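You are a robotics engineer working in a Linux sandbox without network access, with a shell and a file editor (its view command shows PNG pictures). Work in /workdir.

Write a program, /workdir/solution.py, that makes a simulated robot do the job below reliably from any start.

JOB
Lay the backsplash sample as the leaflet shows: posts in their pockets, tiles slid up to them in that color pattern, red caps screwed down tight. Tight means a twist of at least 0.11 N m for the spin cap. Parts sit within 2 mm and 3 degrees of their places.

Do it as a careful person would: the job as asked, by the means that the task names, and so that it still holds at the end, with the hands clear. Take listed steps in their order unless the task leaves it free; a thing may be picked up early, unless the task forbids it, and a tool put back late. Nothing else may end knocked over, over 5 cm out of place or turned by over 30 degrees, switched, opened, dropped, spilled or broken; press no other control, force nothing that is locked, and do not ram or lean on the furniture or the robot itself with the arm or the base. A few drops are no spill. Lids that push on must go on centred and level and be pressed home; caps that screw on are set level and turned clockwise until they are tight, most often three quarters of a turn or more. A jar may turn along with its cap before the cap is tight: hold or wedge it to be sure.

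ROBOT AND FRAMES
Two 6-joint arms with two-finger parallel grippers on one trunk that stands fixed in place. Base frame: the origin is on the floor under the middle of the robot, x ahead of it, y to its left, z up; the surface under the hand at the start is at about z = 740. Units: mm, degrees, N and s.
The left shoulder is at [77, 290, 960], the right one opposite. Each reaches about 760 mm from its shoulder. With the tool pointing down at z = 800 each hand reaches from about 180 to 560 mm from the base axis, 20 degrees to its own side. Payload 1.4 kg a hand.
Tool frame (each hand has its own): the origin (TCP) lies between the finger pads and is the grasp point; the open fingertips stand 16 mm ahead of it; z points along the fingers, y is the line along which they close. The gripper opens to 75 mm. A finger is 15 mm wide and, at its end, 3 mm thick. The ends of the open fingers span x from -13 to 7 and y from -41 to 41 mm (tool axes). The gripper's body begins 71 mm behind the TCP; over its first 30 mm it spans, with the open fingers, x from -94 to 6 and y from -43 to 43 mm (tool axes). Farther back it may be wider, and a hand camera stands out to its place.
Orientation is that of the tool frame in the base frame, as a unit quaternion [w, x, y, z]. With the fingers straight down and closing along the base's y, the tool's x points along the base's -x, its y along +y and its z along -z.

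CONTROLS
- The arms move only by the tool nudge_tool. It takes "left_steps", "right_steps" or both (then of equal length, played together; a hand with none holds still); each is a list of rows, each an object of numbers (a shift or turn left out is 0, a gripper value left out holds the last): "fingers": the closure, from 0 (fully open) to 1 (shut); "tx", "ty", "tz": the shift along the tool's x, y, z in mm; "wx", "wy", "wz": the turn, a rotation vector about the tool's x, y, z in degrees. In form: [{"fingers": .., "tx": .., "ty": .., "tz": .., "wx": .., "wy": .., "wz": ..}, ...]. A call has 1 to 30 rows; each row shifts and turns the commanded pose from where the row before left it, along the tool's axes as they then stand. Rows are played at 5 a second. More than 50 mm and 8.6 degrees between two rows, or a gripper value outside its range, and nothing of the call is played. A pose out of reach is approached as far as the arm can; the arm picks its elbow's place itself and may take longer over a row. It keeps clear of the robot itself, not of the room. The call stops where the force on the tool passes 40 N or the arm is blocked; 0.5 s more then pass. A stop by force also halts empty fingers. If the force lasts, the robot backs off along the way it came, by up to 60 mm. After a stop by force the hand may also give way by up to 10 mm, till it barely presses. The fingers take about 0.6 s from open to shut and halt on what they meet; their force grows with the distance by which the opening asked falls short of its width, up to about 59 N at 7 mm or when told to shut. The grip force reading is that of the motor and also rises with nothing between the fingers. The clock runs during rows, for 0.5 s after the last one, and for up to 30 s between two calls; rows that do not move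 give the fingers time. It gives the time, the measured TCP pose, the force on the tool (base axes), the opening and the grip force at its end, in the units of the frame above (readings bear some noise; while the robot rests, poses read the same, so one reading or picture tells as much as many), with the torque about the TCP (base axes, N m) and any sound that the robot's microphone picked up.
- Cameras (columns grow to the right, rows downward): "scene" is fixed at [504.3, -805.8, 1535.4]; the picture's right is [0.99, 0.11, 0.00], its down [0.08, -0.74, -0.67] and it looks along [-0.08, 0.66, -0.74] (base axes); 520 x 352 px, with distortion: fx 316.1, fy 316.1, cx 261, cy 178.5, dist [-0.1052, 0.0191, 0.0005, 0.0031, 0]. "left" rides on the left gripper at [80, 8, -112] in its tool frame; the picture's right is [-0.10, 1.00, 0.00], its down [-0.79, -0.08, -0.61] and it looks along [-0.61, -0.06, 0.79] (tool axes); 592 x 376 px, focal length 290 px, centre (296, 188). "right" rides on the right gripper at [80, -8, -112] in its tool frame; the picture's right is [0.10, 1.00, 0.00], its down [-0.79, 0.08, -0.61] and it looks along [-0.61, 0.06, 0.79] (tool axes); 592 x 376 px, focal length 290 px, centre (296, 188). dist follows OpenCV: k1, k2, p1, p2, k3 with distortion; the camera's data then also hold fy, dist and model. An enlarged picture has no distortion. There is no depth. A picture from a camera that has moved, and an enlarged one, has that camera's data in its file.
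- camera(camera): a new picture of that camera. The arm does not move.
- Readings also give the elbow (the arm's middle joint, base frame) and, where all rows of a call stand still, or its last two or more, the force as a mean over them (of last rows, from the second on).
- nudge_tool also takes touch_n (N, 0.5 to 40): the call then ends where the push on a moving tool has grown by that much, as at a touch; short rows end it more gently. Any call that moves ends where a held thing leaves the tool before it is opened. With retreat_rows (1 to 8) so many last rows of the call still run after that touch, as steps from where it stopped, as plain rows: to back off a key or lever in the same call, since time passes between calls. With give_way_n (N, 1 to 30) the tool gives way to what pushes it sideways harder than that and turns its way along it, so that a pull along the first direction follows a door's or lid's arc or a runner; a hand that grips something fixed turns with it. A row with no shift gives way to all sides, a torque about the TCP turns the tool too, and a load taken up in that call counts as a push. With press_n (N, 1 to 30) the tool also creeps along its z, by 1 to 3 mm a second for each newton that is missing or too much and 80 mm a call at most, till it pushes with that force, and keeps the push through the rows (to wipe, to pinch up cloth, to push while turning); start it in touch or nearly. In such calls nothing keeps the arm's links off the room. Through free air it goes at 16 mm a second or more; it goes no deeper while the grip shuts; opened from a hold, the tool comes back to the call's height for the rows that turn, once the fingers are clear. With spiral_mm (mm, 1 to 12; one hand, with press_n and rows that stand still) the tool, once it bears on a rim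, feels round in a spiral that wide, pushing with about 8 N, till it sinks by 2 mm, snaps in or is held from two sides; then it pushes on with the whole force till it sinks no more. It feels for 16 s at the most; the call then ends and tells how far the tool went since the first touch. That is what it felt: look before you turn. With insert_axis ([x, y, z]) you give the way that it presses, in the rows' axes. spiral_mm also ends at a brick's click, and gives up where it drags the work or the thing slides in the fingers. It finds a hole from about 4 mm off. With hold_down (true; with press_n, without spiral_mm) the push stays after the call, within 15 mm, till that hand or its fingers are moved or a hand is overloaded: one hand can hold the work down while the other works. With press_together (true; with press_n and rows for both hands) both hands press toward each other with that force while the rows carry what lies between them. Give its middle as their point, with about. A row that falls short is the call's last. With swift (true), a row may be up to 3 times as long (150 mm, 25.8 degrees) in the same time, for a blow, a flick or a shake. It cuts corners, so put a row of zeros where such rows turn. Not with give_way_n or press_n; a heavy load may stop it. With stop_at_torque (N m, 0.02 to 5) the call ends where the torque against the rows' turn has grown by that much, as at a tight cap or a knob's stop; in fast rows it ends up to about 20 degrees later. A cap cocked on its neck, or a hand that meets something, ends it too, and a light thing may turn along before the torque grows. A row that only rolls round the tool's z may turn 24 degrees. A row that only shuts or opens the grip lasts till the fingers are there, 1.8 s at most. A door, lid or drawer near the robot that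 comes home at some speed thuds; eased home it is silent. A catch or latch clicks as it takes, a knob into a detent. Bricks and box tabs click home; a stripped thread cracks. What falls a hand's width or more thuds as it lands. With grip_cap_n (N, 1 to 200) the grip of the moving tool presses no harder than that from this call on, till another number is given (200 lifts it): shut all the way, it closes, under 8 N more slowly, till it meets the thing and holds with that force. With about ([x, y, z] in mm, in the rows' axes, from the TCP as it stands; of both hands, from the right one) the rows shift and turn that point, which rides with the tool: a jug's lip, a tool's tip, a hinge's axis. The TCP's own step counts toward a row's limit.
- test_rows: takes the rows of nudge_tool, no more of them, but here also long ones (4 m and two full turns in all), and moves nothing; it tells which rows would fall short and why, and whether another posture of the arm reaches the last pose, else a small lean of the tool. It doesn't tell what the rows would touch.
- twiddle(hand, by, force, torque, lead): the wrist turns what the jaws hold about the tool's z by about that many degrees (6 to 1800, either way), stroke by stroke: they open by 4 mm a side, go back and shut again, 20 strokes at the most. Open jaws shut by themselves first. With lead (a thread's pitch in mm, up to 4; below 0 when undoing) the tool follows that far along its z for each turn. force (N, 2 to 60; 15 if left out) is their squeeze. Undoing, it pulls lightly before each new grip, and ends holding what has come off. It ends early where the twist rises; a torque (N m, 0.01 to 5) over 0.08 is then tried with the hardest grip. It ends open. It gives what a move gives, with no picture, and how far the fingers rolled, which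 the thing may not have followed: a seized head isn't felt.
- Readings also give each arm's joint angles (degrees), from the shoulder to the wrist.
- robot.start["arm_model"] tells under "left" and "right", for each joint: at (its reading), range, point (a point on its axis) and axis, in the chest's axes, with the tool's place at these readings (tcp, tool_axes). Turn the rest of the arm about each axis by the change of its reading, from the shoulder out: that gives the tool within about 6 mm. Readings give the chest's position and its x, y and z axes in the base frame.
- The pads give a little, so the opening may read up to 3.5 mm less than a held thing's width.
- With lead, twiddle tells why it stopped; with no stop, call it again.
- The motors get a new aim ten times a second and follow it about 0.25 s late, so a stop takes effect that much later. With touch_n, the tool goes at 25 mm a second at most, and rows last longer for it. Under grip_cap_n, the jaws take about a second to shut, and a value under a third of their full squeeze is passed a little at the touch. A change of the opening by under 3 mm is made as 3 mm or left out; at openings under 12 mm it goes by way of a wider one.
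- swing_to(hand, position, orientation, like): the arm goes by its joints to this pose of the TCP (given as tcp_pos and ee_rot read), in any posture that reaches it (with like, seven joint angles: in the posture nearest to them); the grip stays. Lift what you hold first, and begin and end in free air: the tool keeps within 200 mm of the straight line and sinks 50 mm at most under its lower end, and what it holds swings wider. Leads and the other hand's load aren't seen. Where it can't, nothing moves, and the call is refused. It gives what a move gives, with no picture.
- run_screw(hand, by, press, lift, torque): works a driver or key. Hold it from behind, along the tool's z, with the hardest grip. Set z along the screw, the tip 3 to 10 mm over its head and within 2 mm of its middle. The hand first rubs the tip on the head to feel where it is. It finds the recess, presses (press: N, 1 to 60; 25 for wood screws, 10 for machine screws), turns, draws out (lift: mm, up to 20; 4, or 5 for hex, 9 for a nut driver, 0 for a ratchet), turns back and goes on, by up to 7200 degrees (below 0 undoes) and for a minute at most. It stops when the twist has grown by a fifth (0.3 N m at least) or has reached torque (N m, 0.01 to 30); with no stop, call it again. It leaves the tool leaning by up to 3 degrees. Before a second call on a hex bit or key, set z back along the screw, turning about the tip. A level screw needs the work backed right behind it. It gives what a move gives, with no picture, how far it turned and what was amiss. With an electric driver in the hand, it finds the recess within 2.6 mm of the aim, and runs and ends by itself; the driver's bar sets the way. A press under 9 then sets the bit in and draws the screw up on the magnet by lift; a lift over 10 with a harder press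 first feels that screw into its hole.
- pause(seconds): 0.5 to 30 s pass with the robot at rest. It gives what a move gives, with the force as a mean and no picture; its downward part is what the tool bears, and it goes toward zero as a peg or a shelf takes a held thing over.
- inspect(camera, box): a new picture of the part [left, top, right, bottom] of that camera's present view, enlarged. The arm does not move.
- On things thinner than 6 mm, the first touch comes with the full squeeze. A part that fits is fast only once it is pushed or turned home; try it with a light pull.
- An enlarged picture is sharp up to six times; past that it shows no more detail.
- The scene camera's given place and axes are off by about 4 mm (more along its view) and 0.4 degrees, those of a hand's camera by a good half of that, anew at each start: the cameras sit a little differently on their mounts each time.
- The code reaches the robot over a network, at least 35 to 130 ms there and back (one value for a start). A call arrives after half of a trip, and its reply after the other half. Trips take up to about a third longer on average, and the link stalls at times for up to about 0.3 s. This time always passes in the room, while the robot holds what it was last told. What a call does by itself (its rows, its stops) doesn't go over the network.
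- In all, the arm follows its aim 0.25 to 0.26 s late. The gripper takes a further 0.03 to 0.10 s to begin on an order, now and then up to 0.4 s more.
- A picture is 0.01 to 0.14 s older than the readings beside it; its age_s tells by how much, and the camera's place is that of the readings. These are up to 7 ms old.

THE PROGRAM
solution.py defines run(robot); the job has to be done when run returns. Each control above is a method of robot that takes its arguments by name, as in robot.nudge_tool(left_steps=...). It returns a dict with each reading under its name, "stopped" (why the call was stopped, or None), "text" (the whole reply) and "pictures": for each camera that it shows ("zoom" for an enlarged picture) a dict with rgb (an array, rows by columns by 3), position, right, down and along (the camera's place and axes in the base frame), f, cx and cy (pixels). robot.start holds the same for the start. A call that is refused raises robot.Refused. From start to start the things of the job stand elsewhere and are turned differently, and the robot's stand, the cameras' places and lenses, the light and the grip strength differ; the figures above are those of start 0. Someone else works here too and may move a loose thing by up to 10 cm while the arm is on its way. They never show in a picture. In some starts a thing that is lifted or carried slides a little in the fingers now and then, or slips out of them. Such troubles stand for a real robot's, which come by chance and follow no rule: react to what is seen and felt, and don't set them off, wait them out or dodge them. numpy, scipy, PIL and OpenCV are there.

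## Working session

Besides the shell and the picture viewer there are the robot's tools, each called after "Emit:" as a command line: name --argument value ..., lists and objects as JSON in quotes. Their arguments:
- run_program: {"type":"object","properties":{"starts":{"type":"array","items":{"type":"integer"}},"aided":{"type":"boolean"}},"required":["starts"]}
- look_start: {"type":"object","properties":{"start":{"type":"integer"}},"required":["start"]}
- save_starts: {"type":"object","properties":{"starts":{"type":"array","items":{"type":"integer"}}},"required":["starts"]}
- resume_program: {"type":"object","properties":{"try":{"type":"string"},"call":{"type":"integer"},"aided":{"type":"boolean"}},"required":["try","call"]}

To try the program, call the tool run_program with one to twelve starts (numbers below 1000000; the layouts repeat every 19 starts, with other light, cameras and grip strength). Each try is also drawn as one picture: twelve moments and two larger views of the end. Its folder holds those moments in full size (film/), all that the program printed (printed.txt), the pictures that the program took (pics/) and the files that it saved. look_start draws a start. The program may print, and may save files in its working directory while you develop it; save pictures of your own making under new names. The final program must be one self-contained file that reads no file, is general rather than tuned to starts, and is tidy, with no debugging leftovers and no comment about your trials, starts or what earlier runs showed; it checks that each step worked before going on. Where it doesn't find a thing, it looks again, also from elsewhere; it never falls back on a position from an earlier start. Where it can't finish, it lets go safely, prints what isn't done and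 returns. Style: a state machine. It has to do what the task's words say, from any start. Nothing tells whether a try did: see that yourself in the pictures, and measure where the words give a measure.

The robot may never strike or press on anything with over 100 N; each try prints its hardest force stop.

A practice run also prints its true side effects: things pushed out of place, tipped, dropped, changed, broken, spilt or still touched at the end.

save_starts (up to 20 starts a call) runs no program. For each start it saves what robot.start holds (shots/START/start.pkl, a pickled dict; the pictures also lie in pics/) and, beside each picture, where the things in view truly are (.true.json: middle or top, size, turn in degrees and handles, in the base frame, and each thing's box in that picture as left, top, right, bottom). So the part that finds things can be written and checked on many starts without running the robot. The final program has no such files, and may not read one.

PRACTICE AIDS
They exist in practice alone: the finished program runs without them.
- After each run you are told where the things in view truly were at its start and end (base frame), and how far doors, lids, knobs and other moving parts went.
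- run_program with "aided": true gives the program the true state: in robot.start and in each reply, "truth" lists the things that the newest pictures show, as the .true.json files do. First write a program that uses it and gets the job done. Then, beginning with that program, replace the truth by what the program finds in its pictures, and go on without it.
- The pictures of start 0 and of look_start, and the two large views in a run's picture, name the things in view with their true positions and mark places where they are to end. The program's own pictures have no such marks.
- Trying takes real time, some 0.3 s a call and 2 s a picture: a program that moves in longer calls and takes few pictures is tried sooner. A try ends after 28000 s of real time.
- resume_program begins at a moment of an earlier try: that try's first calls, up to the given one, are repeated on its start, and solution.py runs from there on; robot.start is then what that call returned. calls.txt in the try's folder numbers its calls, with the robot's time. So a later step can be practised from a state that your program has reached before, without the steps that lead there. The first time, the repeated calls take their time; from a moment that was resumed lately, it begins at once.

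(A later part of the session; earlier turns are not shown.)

```bash
cd /workdir; cat parts/f_job.py
```

```text
# ---------------------------------------------------------------- the job

CRUISE, LOOKOUT = 836., 960.
VIEWPOINTS = [
    ('left', 290, 40, 0, 10), ('left', 260, 220, 0, 12), ('left', 260, 400, 0, 12),
    ('right', 260, -540, 0, 12), ('right', 260, -360, 0, 12), ('right', 290, -170, 0, 10),
    ('right', 430, -150, 0, -3), ('right', 430, -450, 0, -3), ('right', 330, -430, -70, 8), ('right', 350, -250, 70, 8),
    ('left', 350, 200, -70, 8), ('left', 420, 100, 0, -3), ('left', 430, 300, 0, -3), ('left', 330, 300, 70, 8),
]
FIRST_ROUND = 6
PATIENCE = 16
TIGHT, IDLE_TWIST = 0.22, 0.09


class State(Enum):
    SURVEY = auto()
    PLAN = auto()
    APPROACH = auto()
    DRAW_NEARER = auto()
    GRASP = auto()
    PUT = auto()
    PUT_BACK = auto()
    CHECK = auto()
    SLIDE = auto()
    SCREW = auto()
    RECOVER = auto()
    FINISH = auto()


class Job:
    """The state machine: each state is the method of its name, and gives the next one."""

    def __init__(self, robot):
        self.robot, self.calibration = robot, Calibration()
        self.arms = [Arm(robot, hand, self.calibration) for hand in SIDE]
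        self.arm, self.parked = self.arms[0], {self.arms[1]}
        self.sightings, self.vacated, self.placed, self.done = [], [], {}, set()
        self.route = self.held = self.grip = self.origin = self.focus = None
        self.tries, self.fumbles, self.slides, self.misfits = 0, 0, Counter(), Counter()

    def run(self):
        state = State.SURVEY
        while state:
            try:
                state = getattr(self, state.name.lower())()
            except (Setback, self.robot.Refused) as trouble:
                print(f'Setback in {state.name}: {trouble}.')
                self.tries += 1
                state = State.RECOVER if self.tries < PATIENCE else State.FINISH

    # -- what is known

    @property
    def board(self):
        return self.calibration.board

    def on_board(self, but=None):
        return [Thing(slot.kind, self.board @ pose) for slot, pose in self.placed.items() if slot != but]

    def loose(self):
        """The sightings that are believed: the best borne out, as many as are needed, and none inside another."""
        room = Counter(slot.kind for slot in SLOTS if slot not in self.placed)
        kept = []
        for thing in sorted(self.sightings, key=lambda t: -t.credit):
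            if room[thing.kind] > 0 and not any(thing.overlaps(other) for other in kept):
                kept.append(thing)
                room[thing.kind] -= 1
        return kept

    def others(self, thing=None):
        return [other for other in self.loose() if other is not thing] + self.on_board()

    def open_slots(self):
        stage = next((stage for stage in STAGES if not self.done.issuperset(stage)), [])
        return [slot for slot in stage if slot not in self.done]

    def missing(self):
        """The things of the kinds needed next whose places are not known."""
        kinds = {slot.kind for slot in self.open_slots() if slot not in self.placed}
        needed = Counter(slot.kind for slot in SLOTS if slot.kind in kinds and slot not in self.placed)
        return needed - Counter(thing.kind for thing in self.loose())

    def forget(self, thing):
        self.sightings = [other for other in self.sightings if not other.overlaps(thing)]

    # -- looking

    def note(self, view, within=np.inf):
        """Notes the loose things that a picture shows, and gives those sightings."""
        fresh = []
        for kind, result in find_parts(view, {slot.kind for slot in SLOTS if slot not in self.placed}, slack=1.5):
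            pose = result.pose if kind.endswith('tile') else levelled(result.pose, result.pose[2, 3])
            thing = Thing(kind, pose, result.support ** 4 * result.length)
            hidden = any(thing.overlaps(other) and result.pose[2, 3] < other.pose[2, 3] + 5 for other in self.on_board())
            if result.support < 0.8 or hidden or apart(result.pose, view.camera) > within:
                continue
            known = next((t for t in self.sightings if t.kind == kind and apart(t.pose, thing.pose) < 28), None)
            if known is None:
                self.sightings.append(thing)
            else:
                known.pose = thing.pose if within < np.inf or thing.credit > known.credit / 2 else known.pose
                known.credit += thing.credit
            fresh.append(known or thing)
        return fresh

    def track(self, thing, spread, covers=(), also=(), support=0.65):
        """Measures a thing in an enlarged picture, near its pose or these others. Gives None where it is at none."""
        shape, guesses = SHAPES[thing.kind], [thing.pose, *also]
        view = self.arm.zoom(np.concatenate([Thing(thing.kind, guess).corners for guess in guesses]), 7.)
        masks = [view.hidden([solid for other in covers for solid in other.solids])]
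        for reaches in ((4, 2.5, 1.5, 1), (8, 6, 4, 2.5, 1.5, 1)):
            fits = [fit(shape, [view], guess, spread, reaches, masks=masks) for guess in guesses]
            fits = [result for result in fits if result.good(support, 0.4 * sum(shape.size))]
            if fits:
                return max(fits, key=lambda result: result.support - 0.01 * result.surprise).pose
        return None

    def locate_board(self, also=()):
        """The board's pose as the hand at work sees it from where it is."""
        view = self.arm.look()
        masks = [view.hidden([solid for thing in self.others() + list(also) for solid in thing.solids])]
        result = fit(SHAPES['board'], [view], self.board, (6, 6, 6, 2, 2, 2), (8, 4, 2, 1), masks=masks)
        if result.good(0.7, 200):
            self.calibration.update(view, result)
        elif 0 < result.support < 0.4:
            self.calibration.knows_board = False
            raise Setback('the board is not where it was')
        return fit(SHAPES['board'], [view], self.board, (3, 3, 3, 0.7, 0.7, 0.5), (3, 1.5, 1), masks=masks).pose

    def measure(self, slot, also=(), across=False):
        """Looks at the thing in a slot, as last known or at these poses. Gives its pose on the board, or None."""
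        for height in (62., 90.):
            thing = Thing(slot.kind, self.board @ self.placed[slot])
            arm, gap, T = find_vantage(self.arms, self.arm, thing, height, across)
            self.use(arm).travel(T, T[2, 3], gap)
            board = self.locate_board()
            tall = [other for other in self.on_board(but=slot) if other.kind in ('post', 'cap') and slot.row]
            thing.pose = board @ self.placed[slot]
            pose = self.track(thing, (3, 5, 2, 3, 3, 3), tall, [board @ other for other in also], 0.75)
            if pose is not None:
                return inv(board) @ pose
        return None

    # -- moving

    def use(self, arm):
        """Takes this arm for the work, with the other one out of its way."""
        for other in self.arms:
            if other is not arm:
                self.park(other)
        self.arm = arm
        self.parked.discard(arm)
        return arm

    def park(self, arm):
        if arm not in self.parked:
            self.arm, side = arm, SIDE[arm.hand]
            arm.travel(tool_pose((270, 460 * side, LOOKOUT - 20), 20 * side), 880.)
            self.parked.add(arm)

    def shove(self, face, length, obstacles, relocate):
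        """Pushes a tile's face with the fingertips. relocate gives the face as it is seen from just above it."""
        arm, gap, touch = find_shove(self.arms, self.arm, face, length, obstacles)
        touch = inv(face) @ touch
        self.use(arm).travel(arm.raised(face @ shift(-10) @ touch, (face @ touch)[2, 3] + 20), CRUISE - 15, gap)
        face = relocate()
        arm.reach(face @ shift(-10, 0, 12) @ touch, 3.)
        arm.reach(face @ shift(-10) @ touch, 1.5, 6)
        arm.glide([face @ shift(length) @ touch], 6)
        arm.glide([face @ shift(length - 16, 0, 3) @ touch], 8)
        arm.rise(arm.pose[2, 3] + 35)

    # -- the states

    def survey(self):
        """Looks over the table until the board and the things that are needed next are known."""
        first = not self.sightings and not self.placed
        viewpoints = list(VIEWPOINTS)
        if self.focus is not None:
            x, y = self.focus[:2, 3]
            viewpoints.sort(key=lambda v: np.hypot(v[1] + 100 - x, v[2] - y))
        views = []
        for number, (hand, x, y, yaw, pitch) in enumerate(viewpoints, 1):
            arm = self.use(next(arm for arm in self.arms if arm.hand == hand))
            if not arm.mount_known:
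                arm.find_mount(arm.first_view)
            arm.travel(tool_pose((x, y, LOOKOUT), yaw, pitch), 900., 0. if arm.mount_known else FULL_GAP)
            views.append(arm.look())
            if not arm.mount_known:
                arm.find_mount(views[-1])
            if first or not self.calibration.knows_board:
                result = find_board(views[-1])
                if result:
                    self.calibration.update(views[-1], result)
            if number >= FIRST_ROUND or not first:
                while views:
                    self.note(views.pop())
                if self.calibration.knows_board and not self.missing():
                    return State.PLAN
        print('Not found:', ', '.join(self.missing()) if self.calibration.knows_board else 'the board')
        return State.FINISH

    def plan(self):
        """Chooses the next slot in the leaflet's order, the thing for it, and the way there."""
        slots = self.open_slots()
        self.tries += 1
        if not slots or self.tries > PATIENCE:
            return State.FINISH
        if self.missing() or not self.calibration.knows_board:
            return State.SURVEY
        for slot in slots:
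            if slot in self.placed:
                self.route = Route(0., None, slot)
                return State.CHECK
        turn_of = lambda thing: (apart(thing.pose, self.board) > 220, thing.pose[0, 3])
        things = sorted(self.loose(), key=turn_of)
        if slots[0].row:
            pairings = [[(next(thing for thing in things if thing.kind == slot.kind), slot) for slot in slots]]
        else:
            alike = [thing for thing in things if thing.kind == slots[0].kind]
            pairings = [list(zip(order, slots)) for order in itertools.permutations(alike)]
        plans = [[find_route(self.arms, thing, slot, self.board, self.others(thing), self.vacated)
                  for thing, slot in pairing] for pairing in pairings]
        routes = [route for route in min(plans, key=lambda plan: sum(min(route.cost, 99) for route in plan))
                  if route.cost < np.inf]
        if not routes:
            for route in plans[0]:
                self.forget(route.thing)
            raise Setback(f'there is no way to bring a {slots[0].kind} to its place')
        self.route = min(routes, key=lambda route: turn_of(route.thing))
        return State.APPROACH

    def approach(self):
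        """Goes over the chosen thing and sees whether it is still there."""
        route, thing = self.route, self.route.thing
        if route.draw:
            arm, gap, T = find_vantage(self.arms, self.arm, thing, CRUISE - thing.pose[2, 3])
        else:
            arm, gap = route.arm, handling(thing.kind).opening
            T = arm.raised(best_take(arm, thing, route.grip, points_of(self.others(thing)))[1] @ route.grip, CRUISE)
        self.use(arm).travel(T, CRUISE, gap)
        before, view = thing.pose, arm.look()
        if thing not in self.note(view, 280.):
            result = refine(thing.kind, [view], before, before[2, 3], slack=1.5)
            if not result.good(0.75, 0.5 * sum(SHAPES[thing.kind].size)):
                print(f'No {thing.kind} is where it was seen.')
                self.sightings.remove(thing)
                self.focus = before
                return State.PLAN
            thing.pose = result.pose if thing.kind.endswith('tile') else levelled(result.pose, result.pose[2, 3])
        turned = 0. if thing.kind == 'cap' else abs(wrap(yaw_of(thing.pose) - yaw_of(before), 180))
        if apart(thing.pose, before) > 22 or turned > 12:
            return State.PLAN
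        if thing.kind == 'cap':
            thing.pose = thing.pose @ turn(z=yaw_of(before) - yaw_of(thing.pose))
        return State.DRAW_NEARER if route.draw else State.GRASP

    def draw_nearer(self):
        """Slides a tile that is out of reach along its rails toward the robot."""
        tile, length = self.route.thing, self.route.draw

        def relocate():
            pose = self.track(tile, (5, 5, 4, 1.5, 1.5, 4))
            if pose is None:
                raise Setback(f'the {tile.kind} is not where it was seen')
            tile.pose = pose
            return shift(z=-2) @ toward_robot(tile)

        self.shove(toward_robot(tile), length + 1, points_of(self.others(tile)), relocate)
        self.forget(tile)
        self.sightings.append(Thing(tile.kind, shift(*toward_robot(tile)[:3, 0] * length) @ tile.pose, tile.credit))
        return State.PLAN

    def grasp(self):
        arm, thing, grip = self.arm, self.route.thing, self.route.grip
        manner = handling(thing.kind)
        cost, thing.pose = best_take(arm, thing, grip, points_of(self.others(thing)), 0.2)
        if cost == np.inf:
            return State.PLAN
        spread = (5, 5, 4, 1.5, 1.5, 4) if thing.kind.endswith('tile') else (5, 5, 4, 3, 3, 6)
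        for _ in range(3):
            before = thing.pose
            arm.reach(arm.raised(before @ grip, (before @ grip)[2, 3] + 24), 2.5)
            pose = self.track(thing, spread)
            if pose is None:
                raise Setback(f'the {thing.kind} is not where it was seen')
            thing.pose = pose if thing.kind.endswith('tile') or tilt_of(pose) > 6 else levelled(pose, pose[2, 3])
            if apart(pose, before) < 5:
                break
        arm.reach(thing.pose @ grip, 1., 8)
        arm.grip(manner.force)
        if abs(arm.gap - manner.width) > 4:
            raise Setback(f'the fingers closed to {arm.gap} mm on the {thing.kind}')
        self.held, self.grip, self.origin, self.fumbles = thing, inv(thing.pose) @ arm.pose, thing.pose, 0
        if thing.kind.endswith('tile'):
            self.vacated.append(thing.pose[:3, 3])
        self.forget(thing)
        return State.PUT

    def in_hand(self):
        """Measures how the held thing sits between the fingers."""
        arm, thing = self.arm, self.held
        thing.pose = arm.pose @ inv(self.grip)
        pose = self.track(thing, (4, 4, 4, 4, 4, 4)) if abs(arm.gap - handling(thing.kind).width) < 5 else None
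        if pose is None:
            raise Setback(f'the {thing.kind} is not in the hand as it was taken')
        thing.pose, self.grip = pose, inv(pose) @ arm.pose

    def put(self):
        """Carries the held thing to its slot, or to the board's margin, and lets it go there."""
        arm, thing, route = self.arm, self.held, self.route
        obstacles = points_of([other for other in self.others() if thing.kind != 'cap' or other.kind != 'post'])
        way = best_put(arm, thing.kind, self.grip, self.board, route.ways, obstacles, 0.4)[1]
        if way is None:
            raise Setback(f'the {thing.kind} cannot be put down in this grip')
        hover = self.board @ way[0] @ self.grip
        arm.travel(arm.raised(hover, hover[2, 3] + 22), CRUISE)
        for attempt in range(5):
            self.in_hand()
            board = self.locate_board([thing])
            miss = twist(inv(board @ way[0]) @ thing.pose)
            if attempt and norm(miss[:2]) < 1.5 and abs(miss[2]) < 2.5 and norm(miss[3:]) < 1.5:
                break
            arm.reach(board @ way[0] @ self.grip, 0.9, 8)
        arm.glide([board @ pose @ self.grip for pose in way[1:]], 3)
        if thing.kind == 'cap' and not route.aside:
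            self.feel_for_stem(board @ way[-1])
        rest = arm.pose @ inv(self.grip)
        arm.release(handling(thing.kind).release)
        self.held = None
        if route.aside:
            self.sightings.append(Thing(thing.kind, levelled(rest, BOARD_TOP), thing.credit))
        else:
            slot = route.slot
            self.placed[slot] = shift(slot.x, slot.row * ROW_ENTRY, THREAD_START * (slot.kind == 'cap')) if slot.kind != 'post' \
                else slot.home
        arm.rise(arm.pose[2, 3] + 30)
        return State.PLAN if route.aside else State.CHECK

    def put_back(self):
        """Sets the held thing down where it was taken."""
        arm, thing = self.arm, self.held
        resting = self.origin @ self.grip
        arm.travel(arm.raised(resting, resting[2, 3] + 20), CRUISE)
        arm.glide([shift(z=-3) @ resting], 4)
        arm.release(handling(thing.kind).release)
        self.held = None
        self.sightings.append(Thing(thing.kind, self.origin, thing.credit))
        arm.rise(arm.pose[2, 3] + 30)
        return State.PLAN

    def feel_for_stem(self, pressed):
        """Circles with a cap that has landed on the stem's tip, until it slides down."""
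        arm = self.arm
        for radius in (3., 5., 7., None):
            if (arm.pose @ inv(self.grip))[2, 3] < pressed[2, 3] + 15:
                return
            if radius:
                arm.glide([pressed @ shift(*point) @ self.grip for point in circle(radius, 8, 10)] + [pressed @ self.grip],
                          6)
        raise Setback('the cap does not go over the stem')

    def check(self):
        """Sees whether the thing that was let go sits in its slot; if not, it counts as loose again."""
        slot = self.route.slot
        lane = [shift(slot.x, slot.row * y) for y in np.linspace(ROW_HOME, ROW_ENTRY, 3) if slot.row]
        at_entry = bool(slot.row) and not self.slides[slot]
        pose = self.measure(slot, lane, across=at_entry)
        if pose is not None:
            dx, dy, dz = pose[:3, 3] - slot.home[:3, 3]
            yaw, tilt = abs(wrap(yaw_of(pose), 180)), tilt_of(pose)
            self.placed[slot] = pose
            if slot.kind == 'cap' and np.hypot(dx, dy) < 5 and dz < 14:
                return State.SCREW
            if slot.kind == 'post' and max(abs(dx), abs(dy)) < 2 and dz < 1.6 and tilt < 3 and yaw < 3:
                return self.tick(slot)
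            if slot.row and yaw < 3 and tilt < 6 and abs(dx) + max(dz, 0) < (3 + self.misfits[slot] if at_entry else 10):
                return self.tick(slot) if slot.row * dy < 0.7 + 0.5 * min(self.slides[slot], 3) else State.SLIDE
            self.sightings.append(Thing(slot.kind, self.board @ pose, 1e4))
        self.focus = self.board @ self.placed.pop(slot)
        self.slides[slot], self.misfits[slot] = 0, self.misfits[slot] + 1
        print(f'The {slot} does not sit as it should.')
        return State.PLAN

    def tick(self, slot):
        print(f'The {slot} is in place.')
        self.done.add(slot)
        self.tries = 0
        return State.PLAN

    def slide(self):
        """Pushes a tile along its lane up to the posts."""
        slot = self.route.slot
        y = self.placed[slot][1, 3]
        face = flat(slot.x, y + slot.row * TILE_WIDTH / 2, 0, -90 * slot.row)
        self.tries += 1
        if self.tries > PATIENCE:
            return State.FINISH
        obstacles = points_of(self.loose() + self.on_board(but=slot))
        self.shove(self.board @ face, abs(y) - ROW_HOME + 10, obstacles, lambda: self.locate_board() @ face)
        self.placed[slot] = slot.home
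        self.slides[slot] += 1
        return State.CHECK

    def screw(self):
        """Turns a cap down stroke by stroke until the twist shows that it is tight."""
        slot = self.route.slot
        manner, height = handling('cap'), self.placed[slot][2, 3]
        arm, grip, first, last = find_strokes(self.arms, self.arm, flat(*apply(self.board, slot.home[:3, 3] + 5 * UP), 0))
        self.use(arm).travel(flat(*apply(self.board, (slot.x, 0, height + 24)), first) @ grip, CRUISE, manner.opening)
        pose = self.track(Thing('cap', self.locate_board() @ self.placed[slot]), (3, 3, 2, 2, 2, 3))
        if pose is None:
            raise Setback('the cap is not on its post')
        x, y, top = pose[:3, 3]
        to_go = (height - TILE_HEIGHT) / THREAD_PITCH * 360
        turned, free = 0., [IDLE_TWIST]

        def at(yaw, press=0.):
            return flat(x, y, top - min(turned, to_go) / 360 * THREAD_PITCH - press, yaw) @ grip

        def arc(start, end, press=0.):
            return [at(yaw, press) for yaw in np.linspace(start, end, int(np.ceil(abs(end - start) / 7.5)) + 1)[1:]]

        while turned < to_go + 720:
            arm.reach(at(first), 1.5, 10)
            arm.grip(manner.force)
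            if abs(arm.gap - manner.width) > 3:
                raise Setback(f'the fingers closed to {arm.gap} mm on the cap')
            yaw, tight = first, False
            while yaw > last and not tight:
                step = min(yaw - last, 60 if turned + 60 < to_go - 300 else 15)
                arm.glide(arc(yaw, yaw - step, 4.), 24)
                yaw, turned = yaw - step, turned + step
                moment = arm.reply[arm.hand + '_moment'][2]
                tight = moment > TIGHT + min(np.median(free), IDLE_TWIST)
                free.append(moment)
            arm.release(manner.opening)
            if tight:
                break
            arm.glide(arc(last, first), 24)
        arm.rise(arm.pose[2, 3] + 30)
        self.placed[slot] = slot.home
        pose = self.measure(slot, [shift(z=4.5) @ slot.home, shift(z=9) @ slot.home])
        if tight and pose is not None and pose[2, 3] < TILE_HEIGHT + 3.8:
            return self.tick(slot)
        raise Setback('the cap is not down tight')

    def recover(self):
        """Frees the hand, finds out what it still holds, and takes the work up again."""
        arm = self.arm
        arm.play([], rest=3)
        if self.held and abs(arm.gap - handling(self.held.kind).width) > 5:
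            print(f'The {self.held.kind} has left the hand.')
            self.held, self.focus = None, arm.pose
        if not self.held and arm.gap > 4:
            arm.release(min(arm.gap + 10, FULL_GAP))
        arm.rise(CRUISE)
        self.fumbles += 1
        return State.PLAN if not self.held else State.PUT if self.fumbles < 3 else State.PUT_BACK

    def finish(self):
        """Lets go of what is held, clears the hands and tells what is not done."""
        try:
            if self.held:
                self.put_back()
            for arm in (self.arm, *self.arms):
                self.park(arm)
        except (Setback, self.robot.Refused) as trouble:
            print(f'The hands may not be clear: {trouble}.')
        left = [str(slot) for slot in SLOTS if slot not in self.done]
        print('Not done: ' + ', '.join(left) + '.' if left else 'The sample is laid and both caps are tight.')


def run(robot):
    Job(robot).run()
```

```bash
cd /workdir; cat parts/z_dev.py; cat tmp/rp.py; cat tmp/t12.py
```

```text
# ---- development harness
import pickle, os, sys, time, traceback, copy
np.set_printoptions(precision=1, suppress=True, linewidth=200)
LOGF = []
class Spy:
    def __init__(s, robot):
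        s.robot = robot; s.start = robot.start; s.Refused = robot.Refused; s.log = []; s.t = robot.start.get('t', 0); s.n = 0
    def __getattr__(s, name):
        if name.startswith('__'): raise AttributeError(name)
        def f(**k):
            s.n += 1
            r = getattr(s.robot, name)(**k); s.t = r.get('t', s.t)
            s.log.append(dict(n=s.n, name=name, args=k, r={a: b for a, b in r.items() if a != 'pictures'}))
            extra = {a: b for a, b in r.items() if not a.startswith(('left', 'right', 'chest')) and a not in ('t', 'text', 'pictures', 'truth', 'stopped')}
            extra = {a: b for a, b in extra.items() if name == 'nudge_tool' or name == 'swing_to'}
            extra.update({a: b for a, b in r.items() if 'out of reach' in a})
            if extra or r.get('stopped'): say('!!', name, extra, r.get('stopped'))
            return r
        return f
    def __reduce__(s): return (get_spy, ())
def get_spy(): return SPY
FITS = []
_fit = fit
def fit(shape, views, guess, spread, reaches=(6, 3, 1.5, 1), covers=(), masks=None):
    r = _fit(shape, views, guess, spread, reaches, covers, masks)
    kind = [k for k, v in SHAPES.items() if v is shape]
    FITS.append(dict(kind=kind[0] if kind else None, guess=guess, spread=spread, reaches=reaches, covers=list(covers), res=r.__dict__,
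                     views=[dict(n=v.n, hand=v.arm.hand, q=v.q, gap=v.gap, tool=v.tool, mount=v.arm.mount.copy(), f=v.f) for v in views]))
    return r
_view_init = View.__init__
def _vi(self, picture, arm):
    _view_init(self, picture, arm); self.n = SPY.n
    cv2.imwrite('v%03d.png' % self.n if self.n else 'v000%s.png' % arm.hand, np.asarray(picture['rgb'])[:, :, ::-1])
    VIEWS[self.n] = dict(f=self.f, centre=self.centre, hand=arm.hand, q=self.q, gap=self.gap, tool=self.tool, mount=arm.mount.copy())
View.__init__ = _vi
VIEWS = {}; MOVES = []; SNAPS = {}
_glide = Arm.glide
def _gl(self, poses, *a, **k):
    q0 = self.q; _glide(self, poses, *a, **k)
    MOVES.append(dict(n=SPY.n, hand=self.hand, q0=q0, q=self.q, goal=self.joints_for(poses[-1]), cmd=inverse(self.hand, self.aim), miss=self.miss(poses[-1]), learn=True, bias=self.bias.copy()))
Arm.glide = _gl
def say(*a): LOGF.append(' '.join(['[%d %.0fs]' % (SPY.n, SPY.t)] + ['%.2f' % x if isinstance(x, float) else str(x) for x in a]))
_print = print
def print(*a):
    say('>>', *a)
    if 'is in place' not in str(a[0]): _print('[%d]' % SPY.n, *a)
def lastfit(): r = FITS[-1]['res']; return 's%.2f l%.0f' % (r['support'], r['length'])
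def wrapm(name, after=None, before=None):
    old = getattr(Job, name)
    def f(self, *a, **k):
        if before: before(self, *a)
        r = old(self, *a, **k)
        if after: after(self, r, *a)
        return r
    setattr(Job, name, f)
def dumps(job):
    def enc(o):
        if isinstance(o, Arm): return ('Arm', o.hand)
        if isinstance(o, (Thing, Route, Slot)): return (type(o).__name__, id(o), {k: enc(v) for k, v in o.__dict__.items()})
        if isinstance(o, (list, set)): return (type(o).__name__, [enc(x) for x in o])
        if isinstance(o, Counter): return ('Counter', [(enc(k), v) for k, v in o.items()])
        if isinstance(o, dict): return ('dict', [(enc(k), enc(v)) for k, v in o.items()])
        return ('raw', copy.deepcopy(o))
    return dict(job={k: enc(v) for k, v in job.__dict__.items() if k not in ('robot', 'calibration', 'arms', 'survey')}, cal=copy.deepcopy(job.calibration.__dict__),
                arms=[copy.deepcopy({k: v for k, v in a.__dict__.items() if k not in ('robot', 'calibration', 'first_view', 'blind')}) for a in job.arms],
                pic=[(a.first_view.f, a.first_view.centre) for a in job.arms])
def loads(S, robot):
    job = Job.__new__(Job); job.robot = robot; job.calibration = Calibration(); job.calibration.__dict__.update(S['cal']); job.arms = []; seen = {}
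    for d, (f, c) in zip(S['arms'], S['pic']):
        a = Arm.__new__(Arm); a.__dict__.update(d); a.robot, a.calibration, a.blind = robot, job.calibration, {}
        a.first_view = View(dict(rgb=np.zeros((376, 592, 3), np.uint8), f=f, cx=c[0], cy=c[1]), a); job.arms.append(a)
    def dec(e):
        if e[0] == 'Arm': return [a for a in job.arms if a.hand == e[1]][0]
        if e[0] in ('Thing', 'Route', 'Slot'):
            if e[1] not in seen: seen[e[1]] = globals()[e[0]](**{k: dec(v) for k, v in e[2].items()})
            return seen[e[1]]
        if e[0] in ('list', 'set'): return {'list': list, 'set': set}[e[0]](dec(x) for x in e[1])
        if e[0] == 'Counter': return Counter({dec(k): v for k, v in e[1]})
        if e[0] == 'dict': return {dec(k): dec(v) for k, v in e[1]}
        return e[1]
    job.__dict__.update({k: dec(v) for k, v in S['job'].items()})
    return job
for st in State:
    def bef(self, st=st):
        SNAPS.setdefault(SPY.n, (st.name, dumps(self)))
        if st is not State.PLAN: say(st.name, self.arm.hand)
    wrapm(st.name.lower(), before=bef)
def descr(job, r):
    ro = job.route
    if r is State.APPROACH:
        g = ro.grip
        say('route', ro.slot, 'from', ro.thing.pose[:3, 3], 'cost', float(ro.cost), 'draw %d' % ro.draw if ro.draw else '%s grip %s pitch %.0f %s' % (ro.arm.hand, g[:3, 3], np.degrees(np.arcsin(g[2, 0])), 'ASIDE' * ro.aside))
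wrapm('plan', descr)
wrapm('survey', lambda j, r: say('board', j.board[:2, 3], yaw_of(j.board), [(t.kind[:7], *np.int32(t.pose[:3, 3]).tolist(), int(t.credit)) for t in j.loose()], 'rest', [(t.kind[:7], *np.int32(t.pose[:2, 3]).tolist(), int(t.credit)) for t in j.sightings if t not in j.loose()]))
wrapm('track', lambda j, r, t, *a: say(' track', t.kind[:7], None if r is None else twist(inv(t.pose) @ r), *['s%.2f l%.0f' % (f['res']['support'], f['res']['length']) for f in FITS[-12:] if f['views'][0]['n'] == SPY.n]))
wrapm('locate_board', lambda j, r, *a: say(' board', twist(inv(j.board) @ r), lastfit()))
wrapm('measure', lambda j, r, slot, *e: say(' MEASURE', slot, None if r is None else twist(inv(slot.home) @ r)))
_fs = find_shove
def find_shove(*a):
    r = _fs(*a); say(' shove', r[0].hand, r[1], 'tilt', 180 - tilt_of(r[2])); return r
_fk = find_strokes
def find_strokes(*a):
    r = _fk(*a); say(' strokes', r[0].hand, 'tilt', 180 - tilt_of(r[1]), r[2], r[3]); return r
def dump():
    pickle.dump(dict(log=SPY.log, fits=FITS, views=VIEWS, moves=MOVES), open('log.pkl', 'wb')); pickle.dump(SNAPS, open('snaps.pkl', 'wb'))
    open('log.txt', 'w').write('\n'.join(LOGF) + '\n')
def report(truth):
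    b = [t for t in truth if 'backer' in t['name']][0]; B = flat(*b['centre'][:2], BOARD_TOP, b['yaw']); out = []
    for t in truth:
        k = {'leveling post': 'post', 'spin cap': 'cap'}.get(t['name'], t['name'])
        if k not in SHAPES: continue
        p = apply(inv(B), t['centre']); s = min((s for s in SLOTS if s.kind == k), key=lambda s: norm(s.home[:2, 3] - p[:2]))
        out.append('%s %.1f %.1f z%.1f %s' % (str(s)[:14], *(p[:2] - s.home[:2, 3]), p[2], '' if k == 'cap' else 'y%.1f' % wrap(t['yaw'] - b['yaw'], 180)))
    say('TRUTH', '; '.join(out)); _print('; '.join(out))
def run(robot):
    global SPY
    SPY = Spy(robot)
    try:
        if robot.start.get('t', 0) > 0.5:
            name, n = open('/workdir/tmp/resume.txt').read().split(); SPY.n = int(n)
            st, S = pickle.load(open(f'/workdir/runs/{name}/snaps.pkl', 'rb'))[int(n)]
            job = loads(S, SPY); first = [getattr(job, st.lower())]; survey = job.survey
            job.survey = lambda: (first.pop() if first else survey)()
            if st == 'SURVEY': job.survey = survey
            job.run()
        else: Job(SPY).run()
        if 'truth' in robot.start: report(SPY.camera(camera='scene')['truth'])
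    except Exception: say(traceback.format_exc()); traceback.print_exc(file=sys.stdout)
    finally: dump()
from off import *
import copy
src=open('/workdir/parts/z_dev.py').read()
exec(src[src.index('def loads'):src.index('for st in State')])
class Replay:
    class Refused(Exception): pass
    def __init__(s,run,n): s.run=run;s.L=getlog(run);s.log={l['n']:l for l in s.L['log']};s.n=n
    def pic(s,n):
        v=s.L['views'][n];return dict(rgb=cv2.imread(f'/workdir/runs/{s.run}/v%03d.png'%n)[:,:,::-1],f=v['f'],cx=v['centre'][0],cy=v['centre'][1])
    def view(s,job,n):
        v=s.L['views'][n];a=[a for a in job.arms if a.hand==v['hand']][0];a.q,a.gap=v['q'],v['gap'];job.arm=a;return View(s.pic(n),a)
def snaps(run): return pickle.load(open(f'/workdir/runs/{run}/snaps.pkl','rb'))
def job_at(run,S,n):
    j=loads(copy.deepcopy(S[n][1]),Replay(run,n))
    for a in j.arms: a.__dict__.setdefault('caution',0)
    return j
def checks(runs):
    for run in runs:
        S=snaps(run);L=getlog(run);log={l['n']:l for l in L['log']}
        for n,(st,_) in S.items():
            if st!='CHECK': continue
            k=n+1
            while k in log and log[k]['name']!='camera': k+=1
            if k+1 in log and log[k+1]['name']=='inspect': yield run,S,n,k
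from off import *
from lay import layout
import time
def mkarms():
    cal=Calibration();cal.state[:]=0;arms=[]
    for h in SIDE:
        a=Arm.__new__(Arm);a.hand=h;a.calibration=cal;a.mount=frame(np.array([[-.1*SIDE[h],1,0],[-.79,-.08*SIDE[h],-.61],[-.61,-.06*SIDE[h],.79]]).T,(80,8*SIDE[h],-112));a.blind={};a.caution=0;a.q=MID_POSTURE;a.gap=75
        a.first_view=View(dict(rgb=np.zeros((376,592,3)),f=290,cx=296,cy=188),a);arms.append(a)
    return cal,arms
def sim(s):
    cal,arms=mkarms();T=layout(s);b=[t for t in T if 'backer' in t['name']][0]
    cal.state[26:]=*b['centre'][:2],b['yaw'];cal.knows_board=True
    j=Job.__new__(Job);j.calibration=cal;j.arms=arms;j.arm=arms[0];j.placed={};j.done=set();j.tries=0;j.sightings=[];j.vacated=[]
    for t in T:
        k={'leveling post':'post','spin cap':'cap'}.get(t['name'],t['name'])
        if k in SHAPES: j.sightings.append(Thing(k,flat(*t['centre'][:2],t['centre'][2]-t['size'][2]/2,t['yaw']),100))
    if s==3: j.sightings.append(Thing('post',flat(197,212,743,30),100))
    out=[];t0=time.time()
    while True:
        try: st=j.plan()
        except Setback as e: out.append(str(e));break
        if st is not State.APPROACH: out.append(st.name);break
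        r=j.route;k=r.thing.kind;nm=k[0]+(k.split()[1][0] if ' ' in k else '')
        if r.draw:
            a,g,t=find_shove(arms,j.arm,toward_robot(r.thing),r.draw+3,points_of(j.others(r.thing)));find_vantage(arms,a,r.thing,82)
            out.append('%s:draw%d(%d,g%d)'%(nm,r.draw,180-tilt_of(t),g));r.thing.pose=shift(*toward_robot(r.thing)[:3,0]*r.draw)@r.thing.pose;continue
        j.vacated+=[r.thing.pose[:3,3]]*k.endswith('tile');j.arm=r.arm;c,way=best_put(r.arm,k,r.grip,j.board,r.ways,points_of([o for o in j.others(r.thing) if k!='cap' or o.kind!='post']),.4)
        d='%s:%s%.0f p%.0f'%(nm,r.arm.hand[0].upper(),r.cost,np.degrees(np.arcsin(r.grip[2,0])))+(' l%.0f'%tilt_of(way[-1]) if tilt_of(way[-1])>1 else '')
        if r.aside: r.thing.pose=j.board@shift(z=3)@way[-1];d+=' ASIDE'
        else:
            j.forget(r.thing);sl=r.slot
            if sl.row:
                a,g,t=find_shove(arms,j.arm,j.board@flat(sl.x,sl.row*73.4,0,-90*sl.row),32,points_of(j.others()));d+=' s%s%.0f%s'%('' if a is j.arm else '*',180-tilt_of(t),'g' if g else '')
            if k=='cap':
                a,g,f,l=find_strokes(arms,j.arm,flat(*apply(j.board,(sl.x,0,13)),0));d+=' t%s%.0f/%d'%('' if a is j.arm else '*',180-tilt_of(g),f-l)
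            find_vantage(arms,j.arm,Thing(k,j.board@sl.home),62)
            j.placed[sl]=sl.home;j.done.add(sl);j.tries=0
        out.append(d)
    print(s,'%.0fs'%(time.time()-t0),' | '.join(out))
if __name__=='__main__':
    for s in map(int,sys.argv[1:]) if len(sys.argv)>1 else range(19):
        try: sim(s)
        except Setback as e: print(s,'SETBACK',e)
```

```bash
cd /workdir; cp -r parts tmp/parts_023; cut -c1-190 runs/023_start48/log.txt | grep -v ' board \[' | head -230 | tail -190
```

```text
[0 0s] SURVEY left
[20 27s] route left post from [ 347.7 -416.8  745.3] cost 0.00 right grip [-3.  0. 31.] pitch 0 
[20 27s] APPROACH right
[23 35s] GRASP right
[25 37s]  track post [-0.  -0.4 -0.8  0.2 -0.5 -0.3] s1.00 l110
[28 42s] PUT right
[32 51s]  track post [ 0.1  2.2  1.1  0.6 -0.9  0.3] s1.00 l108
[37 55s]  track post [-0.   0.   0.  -0.1 -0.  -0. ] s1.00 l108
[40 56s]  track post [-0.1  0.   0.2 -0.2  0.2 -0.1] s1.00 l108
[45 65s] CHECK right
[49 67s]  track post [-0.6  0.3 -0.   0.2  0.4  0.1] s0.99 l128
[49 67s]  MEASURE left post [-0.6  0.3 -0.   0.2  0.4  0.1]
[49 67s] >> The left post is in place.
[49 67s] route right post from [432.6 280.2 746.8] cost 2.59 left grip [-1.4 -2.4 29.7] pitch -25 
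[49 67s] APPROACH right
[54 80s] GRASP left
[57 83s]  track post [-0.8 -0.5  2.4 -0.4 -0.3 -0.6] s1.00 l126
[62 90s] PUT left
[65 96s]  track post None s0.63 l72 s0.65 l72
[65 96s] >> Setback in PUT: the post is not in the hand as it was taken.
[65 96s] RECOVER left
[67 99s] PUT left
[70 102s]  track post None s0.65 l75 s0.64 l72
[70 102s] >> Setback in PUT: the post is not in the hand as it was taken.
[70 102s] RECOVER left
[72 105s] PUT left
[75 107s]  track post None s0.63 l72 s0.62 l70
[75 107s] >> Setback in PUT: the post is not in the hand as it was taken.
[75 107s] RECOVER left
[77 110s] PUT_BACK left
[83 122s] route right post from [432.1 270.3 747.3] cost 2.59 left grip [-1.4 -2.4 29.7] pitch -25 
[83 122s] APPROACH left
[86 125s] GRASP left
[88 127s]  track post [-1.3 -2.1  0.5 -0.5 -0.2 -0.7] s1.00 l124
[91 132s] PUT left
[94 139s]  track post [ 2.6 -1.3  0.9  1.2  1.1  0.5] s0.68 l76
[98 141s]  track post [-0.  -1.   0.5 -1.8 -1.4 -1.1] s1.00 l116
[103 145s]  track post [-0.1 -0.1  0.1 -0.   0.   0. ] s0.96 l110
[107 147s]  track post [-0.1 -0.1  0.1 -0.1  0.1 -0. ] s0.96 l110
[112 156s] CHECK left
[116 158s]  track post [ 0.4 -0.3 -0.   0.1  0.1 -0.1] s0.98 l123
[116 158s]  MEASURE right post [ 0.4 -0.3 -0.   0.1  0.1 -0.1]
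[116 158s] >> The right post is in place.
[116 158s] SURVEY left
[139 188s] route rear left green long tile from [567.2 192.7 755.9] cost 8.17 left grip [-10.8   0.   17.7] pitch 0 ASIDE
[139 188s] APPROACH right
[144 199s] GRASP left
[148 203s]  track green l [ 0.8  0.2 -1.3 -0.1  1.  -0.2] s0.98 l384
[151 208s] PUT left
[155 218s]  track green l [3.1 0.3 2.3 0.2 0.2 0.3] s0.95 l300
[162 224s]  track green l [ 0.  -0.1  0.  -0.2  0.  -0.1] s0.90 l282
[168 228s]  track green l [ 0. -0. -0.  0. -0.  0.] s0.90 l285
[173 234s] route rear left green long tile from [443.1  12.4 754. ] cost 1.00 right grip [-45.8   0.   17.7] pitch 0 
[173 234s] APPROACH left
[178 248s] GRASP right
[180 250s]  track green l [ 2.7  0.8 -3.1  0.7 -1.1  0. ] s0.99 l384
[184 255s] PUT right
[187 260s]  track green l [-0.2 -1.1 -1.2 -1.6 -2.  -1.3] s0.87 l273
[191 262s]  track green l [-0.8 -0.2  1.3  0.8  0.7  0.4] s0.85 l264
[196 266s]  track green l [-0.5 -0.2  0.8  0.1  0.3 -0. ] s0.83 l252
[201 273s] CHECK right
[205 278s]  track green l [ 0.7 -1.8 -0.6 -0.2  0.2 -0. ] s0.97 l345 s0.47 l168 s0.48 l171 s0.97 l345
[205 278s]  MEASURE rear left green long tile [ 0.7 20.2 -0.6 -0.2  0.2 -0. ]
[205 278s] SLIDE right
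[205 278s]  shove right 0.00 tilt 0.00
[214 292s] CHECK right
[218 295s]  track green l [ 0.2 -0.5  0.4 -0.7  0.7  0.1] s0.98 l330 s0.98 l330 s0.24 l84 s0.10 l36
[218 295s]  MEASURE rear left green long tile [ 0.2 -0.5  0.4 -0.7  0.7  0.1]
[218 295s] >> The rear left green long tile is in place.
[218 295s] route rear right white long tile from [642.2 189.1 748.6] cost 8.09 draw 90
[218 295s] APPROACH right
[223 308s] DRAW_NEARER left
[223 308s]  shove left 0.00 tilt 32.00
[226 315s]  track white l [ 3.3 -0.1 -2.9  0.1 -0.2  0.3] s0.95 l243
[233 326s] route rear right white long tile from [552.  195.8 750.5] cost 2.85 left grip [-45.1   0.   18.8] pitch -18 
[233 326s] APPROACH left
[236 331s] GRASP left
[239 334s]  track white l [ 0.8 -0.1 -0.2  0.1  0.1 -0. ] s0.99 l381
[245 340s] >> Setback in GRASP: the left hand stays 6 mm from its aim.
[245 340s] RECOVER left
[249 346s] route rear right white long tile from [563.9 197.7 749. ] cost 3.19 left grip [-45.1   0.   18.8] pitch -18 
[249 346s] APPROACH left
[252 348s] GRASP left
[254 350s]  track white l [ 1.5 -0.9 -0.9 -0.   0.1 -0. ] s0.99 l381
[258 356s] PUT left
[261 361s]  track white l [-0.4 -0.1  0.1  0.1 -0.8 -0.2] s0.82 l258
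[267 365s]  track white l [-0.3 -0.1  0.3  0.1  0.1  0.1] s0.90 l282
[272 369s]  track white l [-0. -0. -0. -0.  0. -0.] s0.88 l276
[278 373s]  track white l [-0.1  0.   0.1  0.   0.1  0. ] s0.89 l279
[283 380s] CHECK left
[287 386s]  track white l [-0.5 -1.1 -0.3 -0.3  0.   0.3] s1.00 l348 s0.50 l171 s0.53 l180 s1.00 l348
[287 386s]  MEASURE rear right white long tile [-0.5 20.9 -0.3 -0.3  0.   0.3]
[287 386s] SLIDE left
[287 386s]  shove left 0.00 tilt 19.91
[296 399s] CHECK left
[300 403s]  track white l [-0.  -0.2 -0.   0.1  0.1  0. ] s1.00 l330 s1.00 l330 s0.23 l78 s0.24 l81
[300 403s]  MEASURE rear right white long tile [-0.  -0.2 -0.   0.1  0.1  0. ]
[300 403s] >> The rear right white long tile is in place.
[300 403s] route front left white half tile from [ 510.8 -457.5  755.7] cost 3.30 right grip [-0.8  0.  17.7] pitch 0 
[300 403s] APPROACH left
[305 416s] GRASP right
[309 420s]  track white h [-0.6  0.  -0.9 -0.3 -0.1 -0.1] s1.00 l231
[312 424s] PUT right
[315 429s]  track white h [-0.4  1.4  1.2 -0.2 -0.3  0. ] s1.00 l159
[322 435s]  track white h [ 0.  -0.2  0.8 -2.9 -0.6 -0.2] s0.98 l153
[328 439s]  track white h [ 0.1  0.3 -0.9  3.   0.7  0.3] s1.00 l162
[333 443s]  track white h [-0.2 -0.4  1.4 -4.3 -1.  -0.4] s0.94 l150
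[339 447s]  track white h [ 0.2  0.4 -1.3  4.3  1.1  0.3] s1.00 l162
[349 460s] CHECK right
[353 465s]  track white h [ 0.3 -2.6 -1.3  0.4  0.1 -0.3] s0.97 l225 s0.35 l69 s0.62 l144 s0.97 l225
[353 465s]  MEASURE front left white half tile [  0.3 -24.6  -1.3   0.4   0.1  -0.3]
[353 465s] SLIDE right
[353 465s]  shove right 0.00 tilt 16.00
[362 479s] CHECK right
[366 482s]  track white h [ 0.1  0.3 -0.8 -0.3  0.   0. ] s0.97 l183 s0.97 l183 s0.28 l57 s0.21 l45
[366 482s]  MEASURE front left white half tile [ 0.1  0.3 -0.8 -0.3  0.   0. ]
[366 482s] >> The front left white half tile is in place.
[366 482s] route front middle green long tile from [ 589.3 -468.7  756.2] cost 9.12 draw 45
[366 482s] APPROACH right
[369 490s] DRAW_NEARER right
[369 490s]  shove right 0.00 tilt 24.00
[372 495s]  track green l [-1.3  0.7 -0.3  0.2 -0.1 -0.2] s1.00 l243
[381 507s] route front middle green long tile from [ 548.8 -467.2  751.8] cost 4.99 right grip [-11.    0.   17.4] pitch 17 
[381 507s] APPROACH right
[384 516s] GRASP right
[388 520s]  track green l [ 0.9 -0.6 -1.3  0.4 -0.7 -0.2] s0.97 l372
[392 526s] PUT right
[396 535s]  track green l [-0.1 -1.4 -2.1  0.6  0.3  0.4] s0.80 l255
[403 540s]  track green l [-0.   0.1  0.5 -0.1 -0.8  0.1] s0.81 l249
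[408 548s] CHECK right
[412 553s]  track green l [-0.9  1.6 -0.6  0.2 -0.4  0.5] s0.98 l351 s0.17 l51 s0.98 l351 s0.98 l351
[412 553s]  MEASURE front middle green long tile [ -0.9 -20.4  -0.6   0.2  -0.4   0.5]
[412 553s] SLIDE right
[412 553s]  shove right 0.00 tilt 24.00
[423 569s] CHECK right
[427 573s]  track green l [ 0.1 -0.1 -0.3 -0.1  0.2 -0.3] s0.92 l288 s0.92 l288 s0.98 l306 s0.19 l69
[427 573s]  MEASURE front middle green long tile [ 0.1 -0.1 -0.3 -0.1  0.2 -0.3]
[427 573s] >> The front middle green long tile is in place.
[427 573s] >> Setback in PLAN: there is no way to bring a blue half tile to its place.
[427 573s] RECOVER right
[431 578s] SURVEY right
[453 608s] >> Setback in PLAN: there is no way to bring a blue half tile to its place.
[453 608s] RECOVER right
[454 610s] SURVEY right
[476 639s] >> Setback in PLAN: there is no way to bring a blue half tile to its place.
[476 639s] RECOVER right
[477 641s] SURVEY right
[499 670s] >> Setback in PLAN: there is no way to bring a blue half tile to its place.
[499 670s] RECOVER right
[500 672s] SURVEY right
[522 700s] >> Setback in PLAN: there is no way to bring a blue half tile to its place.
[522 700s] RECOVER right
[523 702s] SURVEY right
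[545 731s] >> Setback in PLAN: there is no way to bring a blue half tile to its place.
[545 731s] FINISH right
[547 736s] >> Not done: front right blue half tile, left cap, right cap.
[548 736s] TRUTH front middle g 0.5 -0.6 z4.0 y0.0; rear right whi 0.1 -0.7 z4.0 y0.0; rear left gree 0.8 -1.1 z4.0 y0.0; front left whi 0.1 -0.6 z4.0 y0.0; front right bl -444.7 136.2 z4.0 
```

```bash
cd /workdir; cat tmp/ev.py; cat tmp/t28.py | head -40; cat tmp/off.py; cat tmp/ov.py
```

```text
# evaluation sets for track variants
from off import *
import functools
Ls={}
def LL(run):
    if run not in Ls: Ls[run]=dict(views=getlog(run)['views'])
    return Ls[run]
H={'post':17.75,'cap':14.5}
def meas_set():
    for e in pickle.load(open('meas.pkl','rb')):
        kind,x,row=e['slot'];t=e['truth'][0]
        if not e['Ft'] or norm(t[:2])>30: continue
        v=getview(e['run'],e['n'],LL(e['run']),e['Ft'][0]['views'][0]);B=e['Fb'][-1]['res']['pose']
        home=Slot(kind,x,row).home
        covers=[s for x in(-76.4,76.4) for s in Thing('post',B@shift(x,0,-3.5)).solids] if row else []
        g=[]
        for f in e['Ft']:
            if not any(np.allclose(f['guess'],h) for h in g): g.append(f['guess'])
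        yield dict(id=(e['run'],e['n']),kind=kind,view=v,B=B,truth=home[:3,3]+t,guesses=g,covers=covers,home=home)
def hand_set():
    for e in pickle.load(open('inhand.pkl','rb')):
        v=getview(e['run'],e['n'],LL(e['run']),e['Ft'][0]['views'][0])
        if e['first']: grip=e['grip']
        B=e['Fb'][-1]['res']['pose'] if e['Fb'] and e['Fb'][-1]['res']['support']>.7 else None
        yield dict(id=(e['run'],e['n']),kind=e['kind'],view=v,B=B,truth=e['truth'],guesses=[v.tool@inv(grip)],covers=[],first=e['first'],grip=grip)
def err(c,pose): return apply(inv(c['B'])@pose,(0,0,H.get(c['kind'],4)))-c['truth']
from ev import *
import off,sys
src=open('/workdir/parts/c_vision.py').read();m=src[src.index('def match'):src.index('@dataclass\nclass Fit')]
def variant(name):
    s=m
    old="            score = -5 * blur * gaussian_filter1d(tone, 2 * blur, axis=1, order=1)\n"
    if name!='cur':
        floor,gam,dil=name
        s=s.replace("tone = contour.tone(view.sample(view.rgb, rays))","rgb = view.sample(view.rgb, rays); tone = contour.tone(rgb)")
        s=s.replace(old,old+f"""            if contour.form != 'edge':
                step = 5 * blur * norm(gaussian_filter1d({gam}, 2 * blur, axis=1, order=1))
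                gate = np.clip(cv2.dilate(np.float32(score), np.ones((1, 2 * int({dil} * blur) + 1))) / 0.12, {floor} * (contour.tone is pale), 1)
                score = np.sqrt(np.maximum(score, 0) * step) * 0 + step * gate if {dil} else np.maximum(np.sqrt(np.maximum(score, 0) * step), {floor} * (contour.tone is pale) * step)
""")
    exec(s,off.__dict__)
sets=[c for c in meas_set() if c['kind'].endswith('tile') and abs(c['truth'][2]-4)<.5]
LOG='np.log(rgb + 25) / 1.7';LIN='rgb / (rgb.mean((1, 2), keepdims=True) + 25) / 1.7'
for name in ['cur',(.4,LOG,2),(.4,LIN,2),(.4,LIN,0),(.4,LOG,0)]:
    variant(name);res={}
    for c in sets:
        true=c['B']@frame(None,c['truth']-(0,0,4));v=c['view']
        r=off.fit(SHAPES[c['kind']],[v],true@shift(1,-1),(3,5,2,3,3,3),(4,2.5,1.5,1),masks=[v.hidden(c['covers'])])
        res.setdefault(c['kind'],[]).append(np.r_[twist(inv(true)@r.pose)[:5],r.support])
    print(name)
    for k,a in sorted(res.items()): a=np.array(a);print('  ',k[:7],len(a),'rms',np.sqrt((a[:,:5]**2).mean(0)),'z %.1f'%a[:,2].mean(),'s %.2f %.2f'%(a[:,5].mean(),np.percentile(a[:,5],5)))
import sys,json,glob,pickle,os
sys.path.insert(0,'/workdir')
from mont import mont
for p in ('a_geom','b_shapes','c_vision','d_robot','e_plan','f_job'): exec(open(f'/workdir/parts/{p}.py').read())
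np.set_printoptions(precision=2,suppress=True,linewidth=190)
def reading_pose(r,h):
    q=r[h+'_ee_rot']; return frame(Rotation.from_quat([q[1],q[2],q[3],q[0]]).as_matrix(),r[h+'_tcp_pos'])
def loadpic(f):
    j=json.load(open(f[:-3]+'json'));j['rgb']=cv2.imread(f)[:,:,::-1].copy()
    R=np.array([j['right'],j['down'],j['along']]).T;U,_,V=np.linalg.svd(R)
    j['T']=frame(U@V,j['position']);return j
class FakeArm:
    def __init__(s,h,cal=None): s.hand=h;s.cal=cal;s.mount=None
    def true_pose(s,q): return forward(s.hand,q+(joint_error(q,s.cal.state[s.cal.TERMS[s.hand]]) if s.cal else 0))
def oldrun(run):
    log=pickle.load(open(run+'/log.pkl','rb'));cal=Calibration();arms={h:FakeArm(h,cal) for h in SIDE};views=[];truth={}
    files=[f for f in sorted(glob.glob(run+'/pics/*.png')) if '/000_' not in f];k=0
    for l in log:
        for t in l['r'].get('truth',[]): truth[(t['name'],tuple(t['centre']))]=t
        if 'left_tcp_pos' in l['r']: r=l['r']
        if l['name'] in('camera','inspect'):
            f=files[k];k+=1;h=l['args']['camera']
            if h=='scene': continue
            j=loadpic(f);a=arms[h];a.q=inverse(h,reading_pose(r,h));a.gap=r[h+'_finger_gap']
            if a.mount is None: a.mount=inv(reading_pose(r,h))@j['T']
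            v=View(j,a);v.file=f;v.given=inv(reading_pose(r,h))@j['T'];views.append(v)
    return arms,views,list(truth.values())
def draw(view,items,im=None,mask=True):
    if im is None:
        im=np.uint8(view.rgb[:,:,::-1]).copy()
        if mask: cv2.drawContours(im,cv2.findContours(view.hidden(),cv2.RETR_LIST,cv2.CHAIN_APPROX_NONE)[0],-1,(255,0,255),1)
    for kind,f in items:
        sh=SHAPES[kind];T=inv(view.camera)@f.pose
        for c in sh.contours:
            P,n=trace(c,T,view,sh.spacing*1.3);S=apply(T,P)
            for u in view.project(S[S[:,2]>30]):
                if 0<=u[0]<im.shape[1] and 0<=u[1]<im.shape[0]: im[int(u[1]):int(u[1])+1+(view.f>400),int(u[0]):int(u[0])+1+(view.f>400)]=(0,0,255) if kind!="cap" else (255,255,0)
        u=view.project(T[:3,3]);cv2.putText(im,'%s %.2f'%(kind[:7],f.support),(int(u[0])-20,int(u[1])),0,.4,(0,0,0),1)
    return im
def startview(run,h,arm):
    st=pickle.load(open(run+'/start.pkl','rb')) if os.path.exists(run+'/start.pkl') else pickle.load(open('/workdir/shots/0/start.pkl','rb'))
    j=loadpic(f'{run}/pics/000_{h}.png');T=reading_pose(st,h);arm.q=inverse(h,T);arm.gap=st[h+'_finger_gap'];arm.mount=inv(T)@j['T'];arm.mount[:3,3]=(80,8*SIDE[h],-112)
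    v=View(j,arm);f=fit(finger_shape(v.gap),[v],v.tool,(2,2,2,.25,.25,.25),(6,4,2,1),masks=[np.zeros((376,592),np.uint8)])
    arm.mount=inv(f.pose)@v.camera;return f
class Frozen:
    def __init__(s,d): s.d=d;s.hand=d['hand'];s.mount=d['mount'];s.q=d['q'];s.gap=d['gap']
    def true_pose(s,q): return s.d['tool']
def getlog(run): return pickle.load(open(f'/workdir/runs/{run}/log.pkl','rb'))
def getview(run,n,L=None,d=None):
    L=L or getlog(run);v=L['views'][n]
    return View(dict(rgb=cv2.imread(f'/workdir/runs/{run}/v{n:03d}.png')[:,:,::-1].copy(),f=v['f'],cx=v['centre'][0],cy=v['centre'][1]),Frozen(d or v))
def overlay(run,n,L=None,last=2):
    L=L or getlog(run);F=[f for f in L['fits'] if f['kind'] and any(v['n']==n for v in f['views'])];im=None
    best={}
    for f in F: best[(f['kind'],tuple(np.round(f['res']['pose'][:2,3]/25)))]=f
    for f in best.values():
        v=getview(run,n,L,[v for v in f['views'] if v['n']==n][0]);im=draw(v,[(f['kind'],Fit(**f['res']))],im)
    if im is None: im=draw(getview(run,n,L),[])
    cv2.putText(im,f'{run[4:]} {n}',(4,14),0,.5,(0,255,255),1);return im
from off import *
out=[];run=None
for a in sys.argv[3:]:
    if 'start' in a: run=a;L=getlog(run)
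    else:
        r=[int(x) for x in a.split('-')]
        out+=[overlay(run,n,L) for n in range(r[0],r[-1]+1) if n in L['views']]
mont(out,'/workdir/tmp/m.png',int(sys.argv[1]),float(sys.argv[2]))
```

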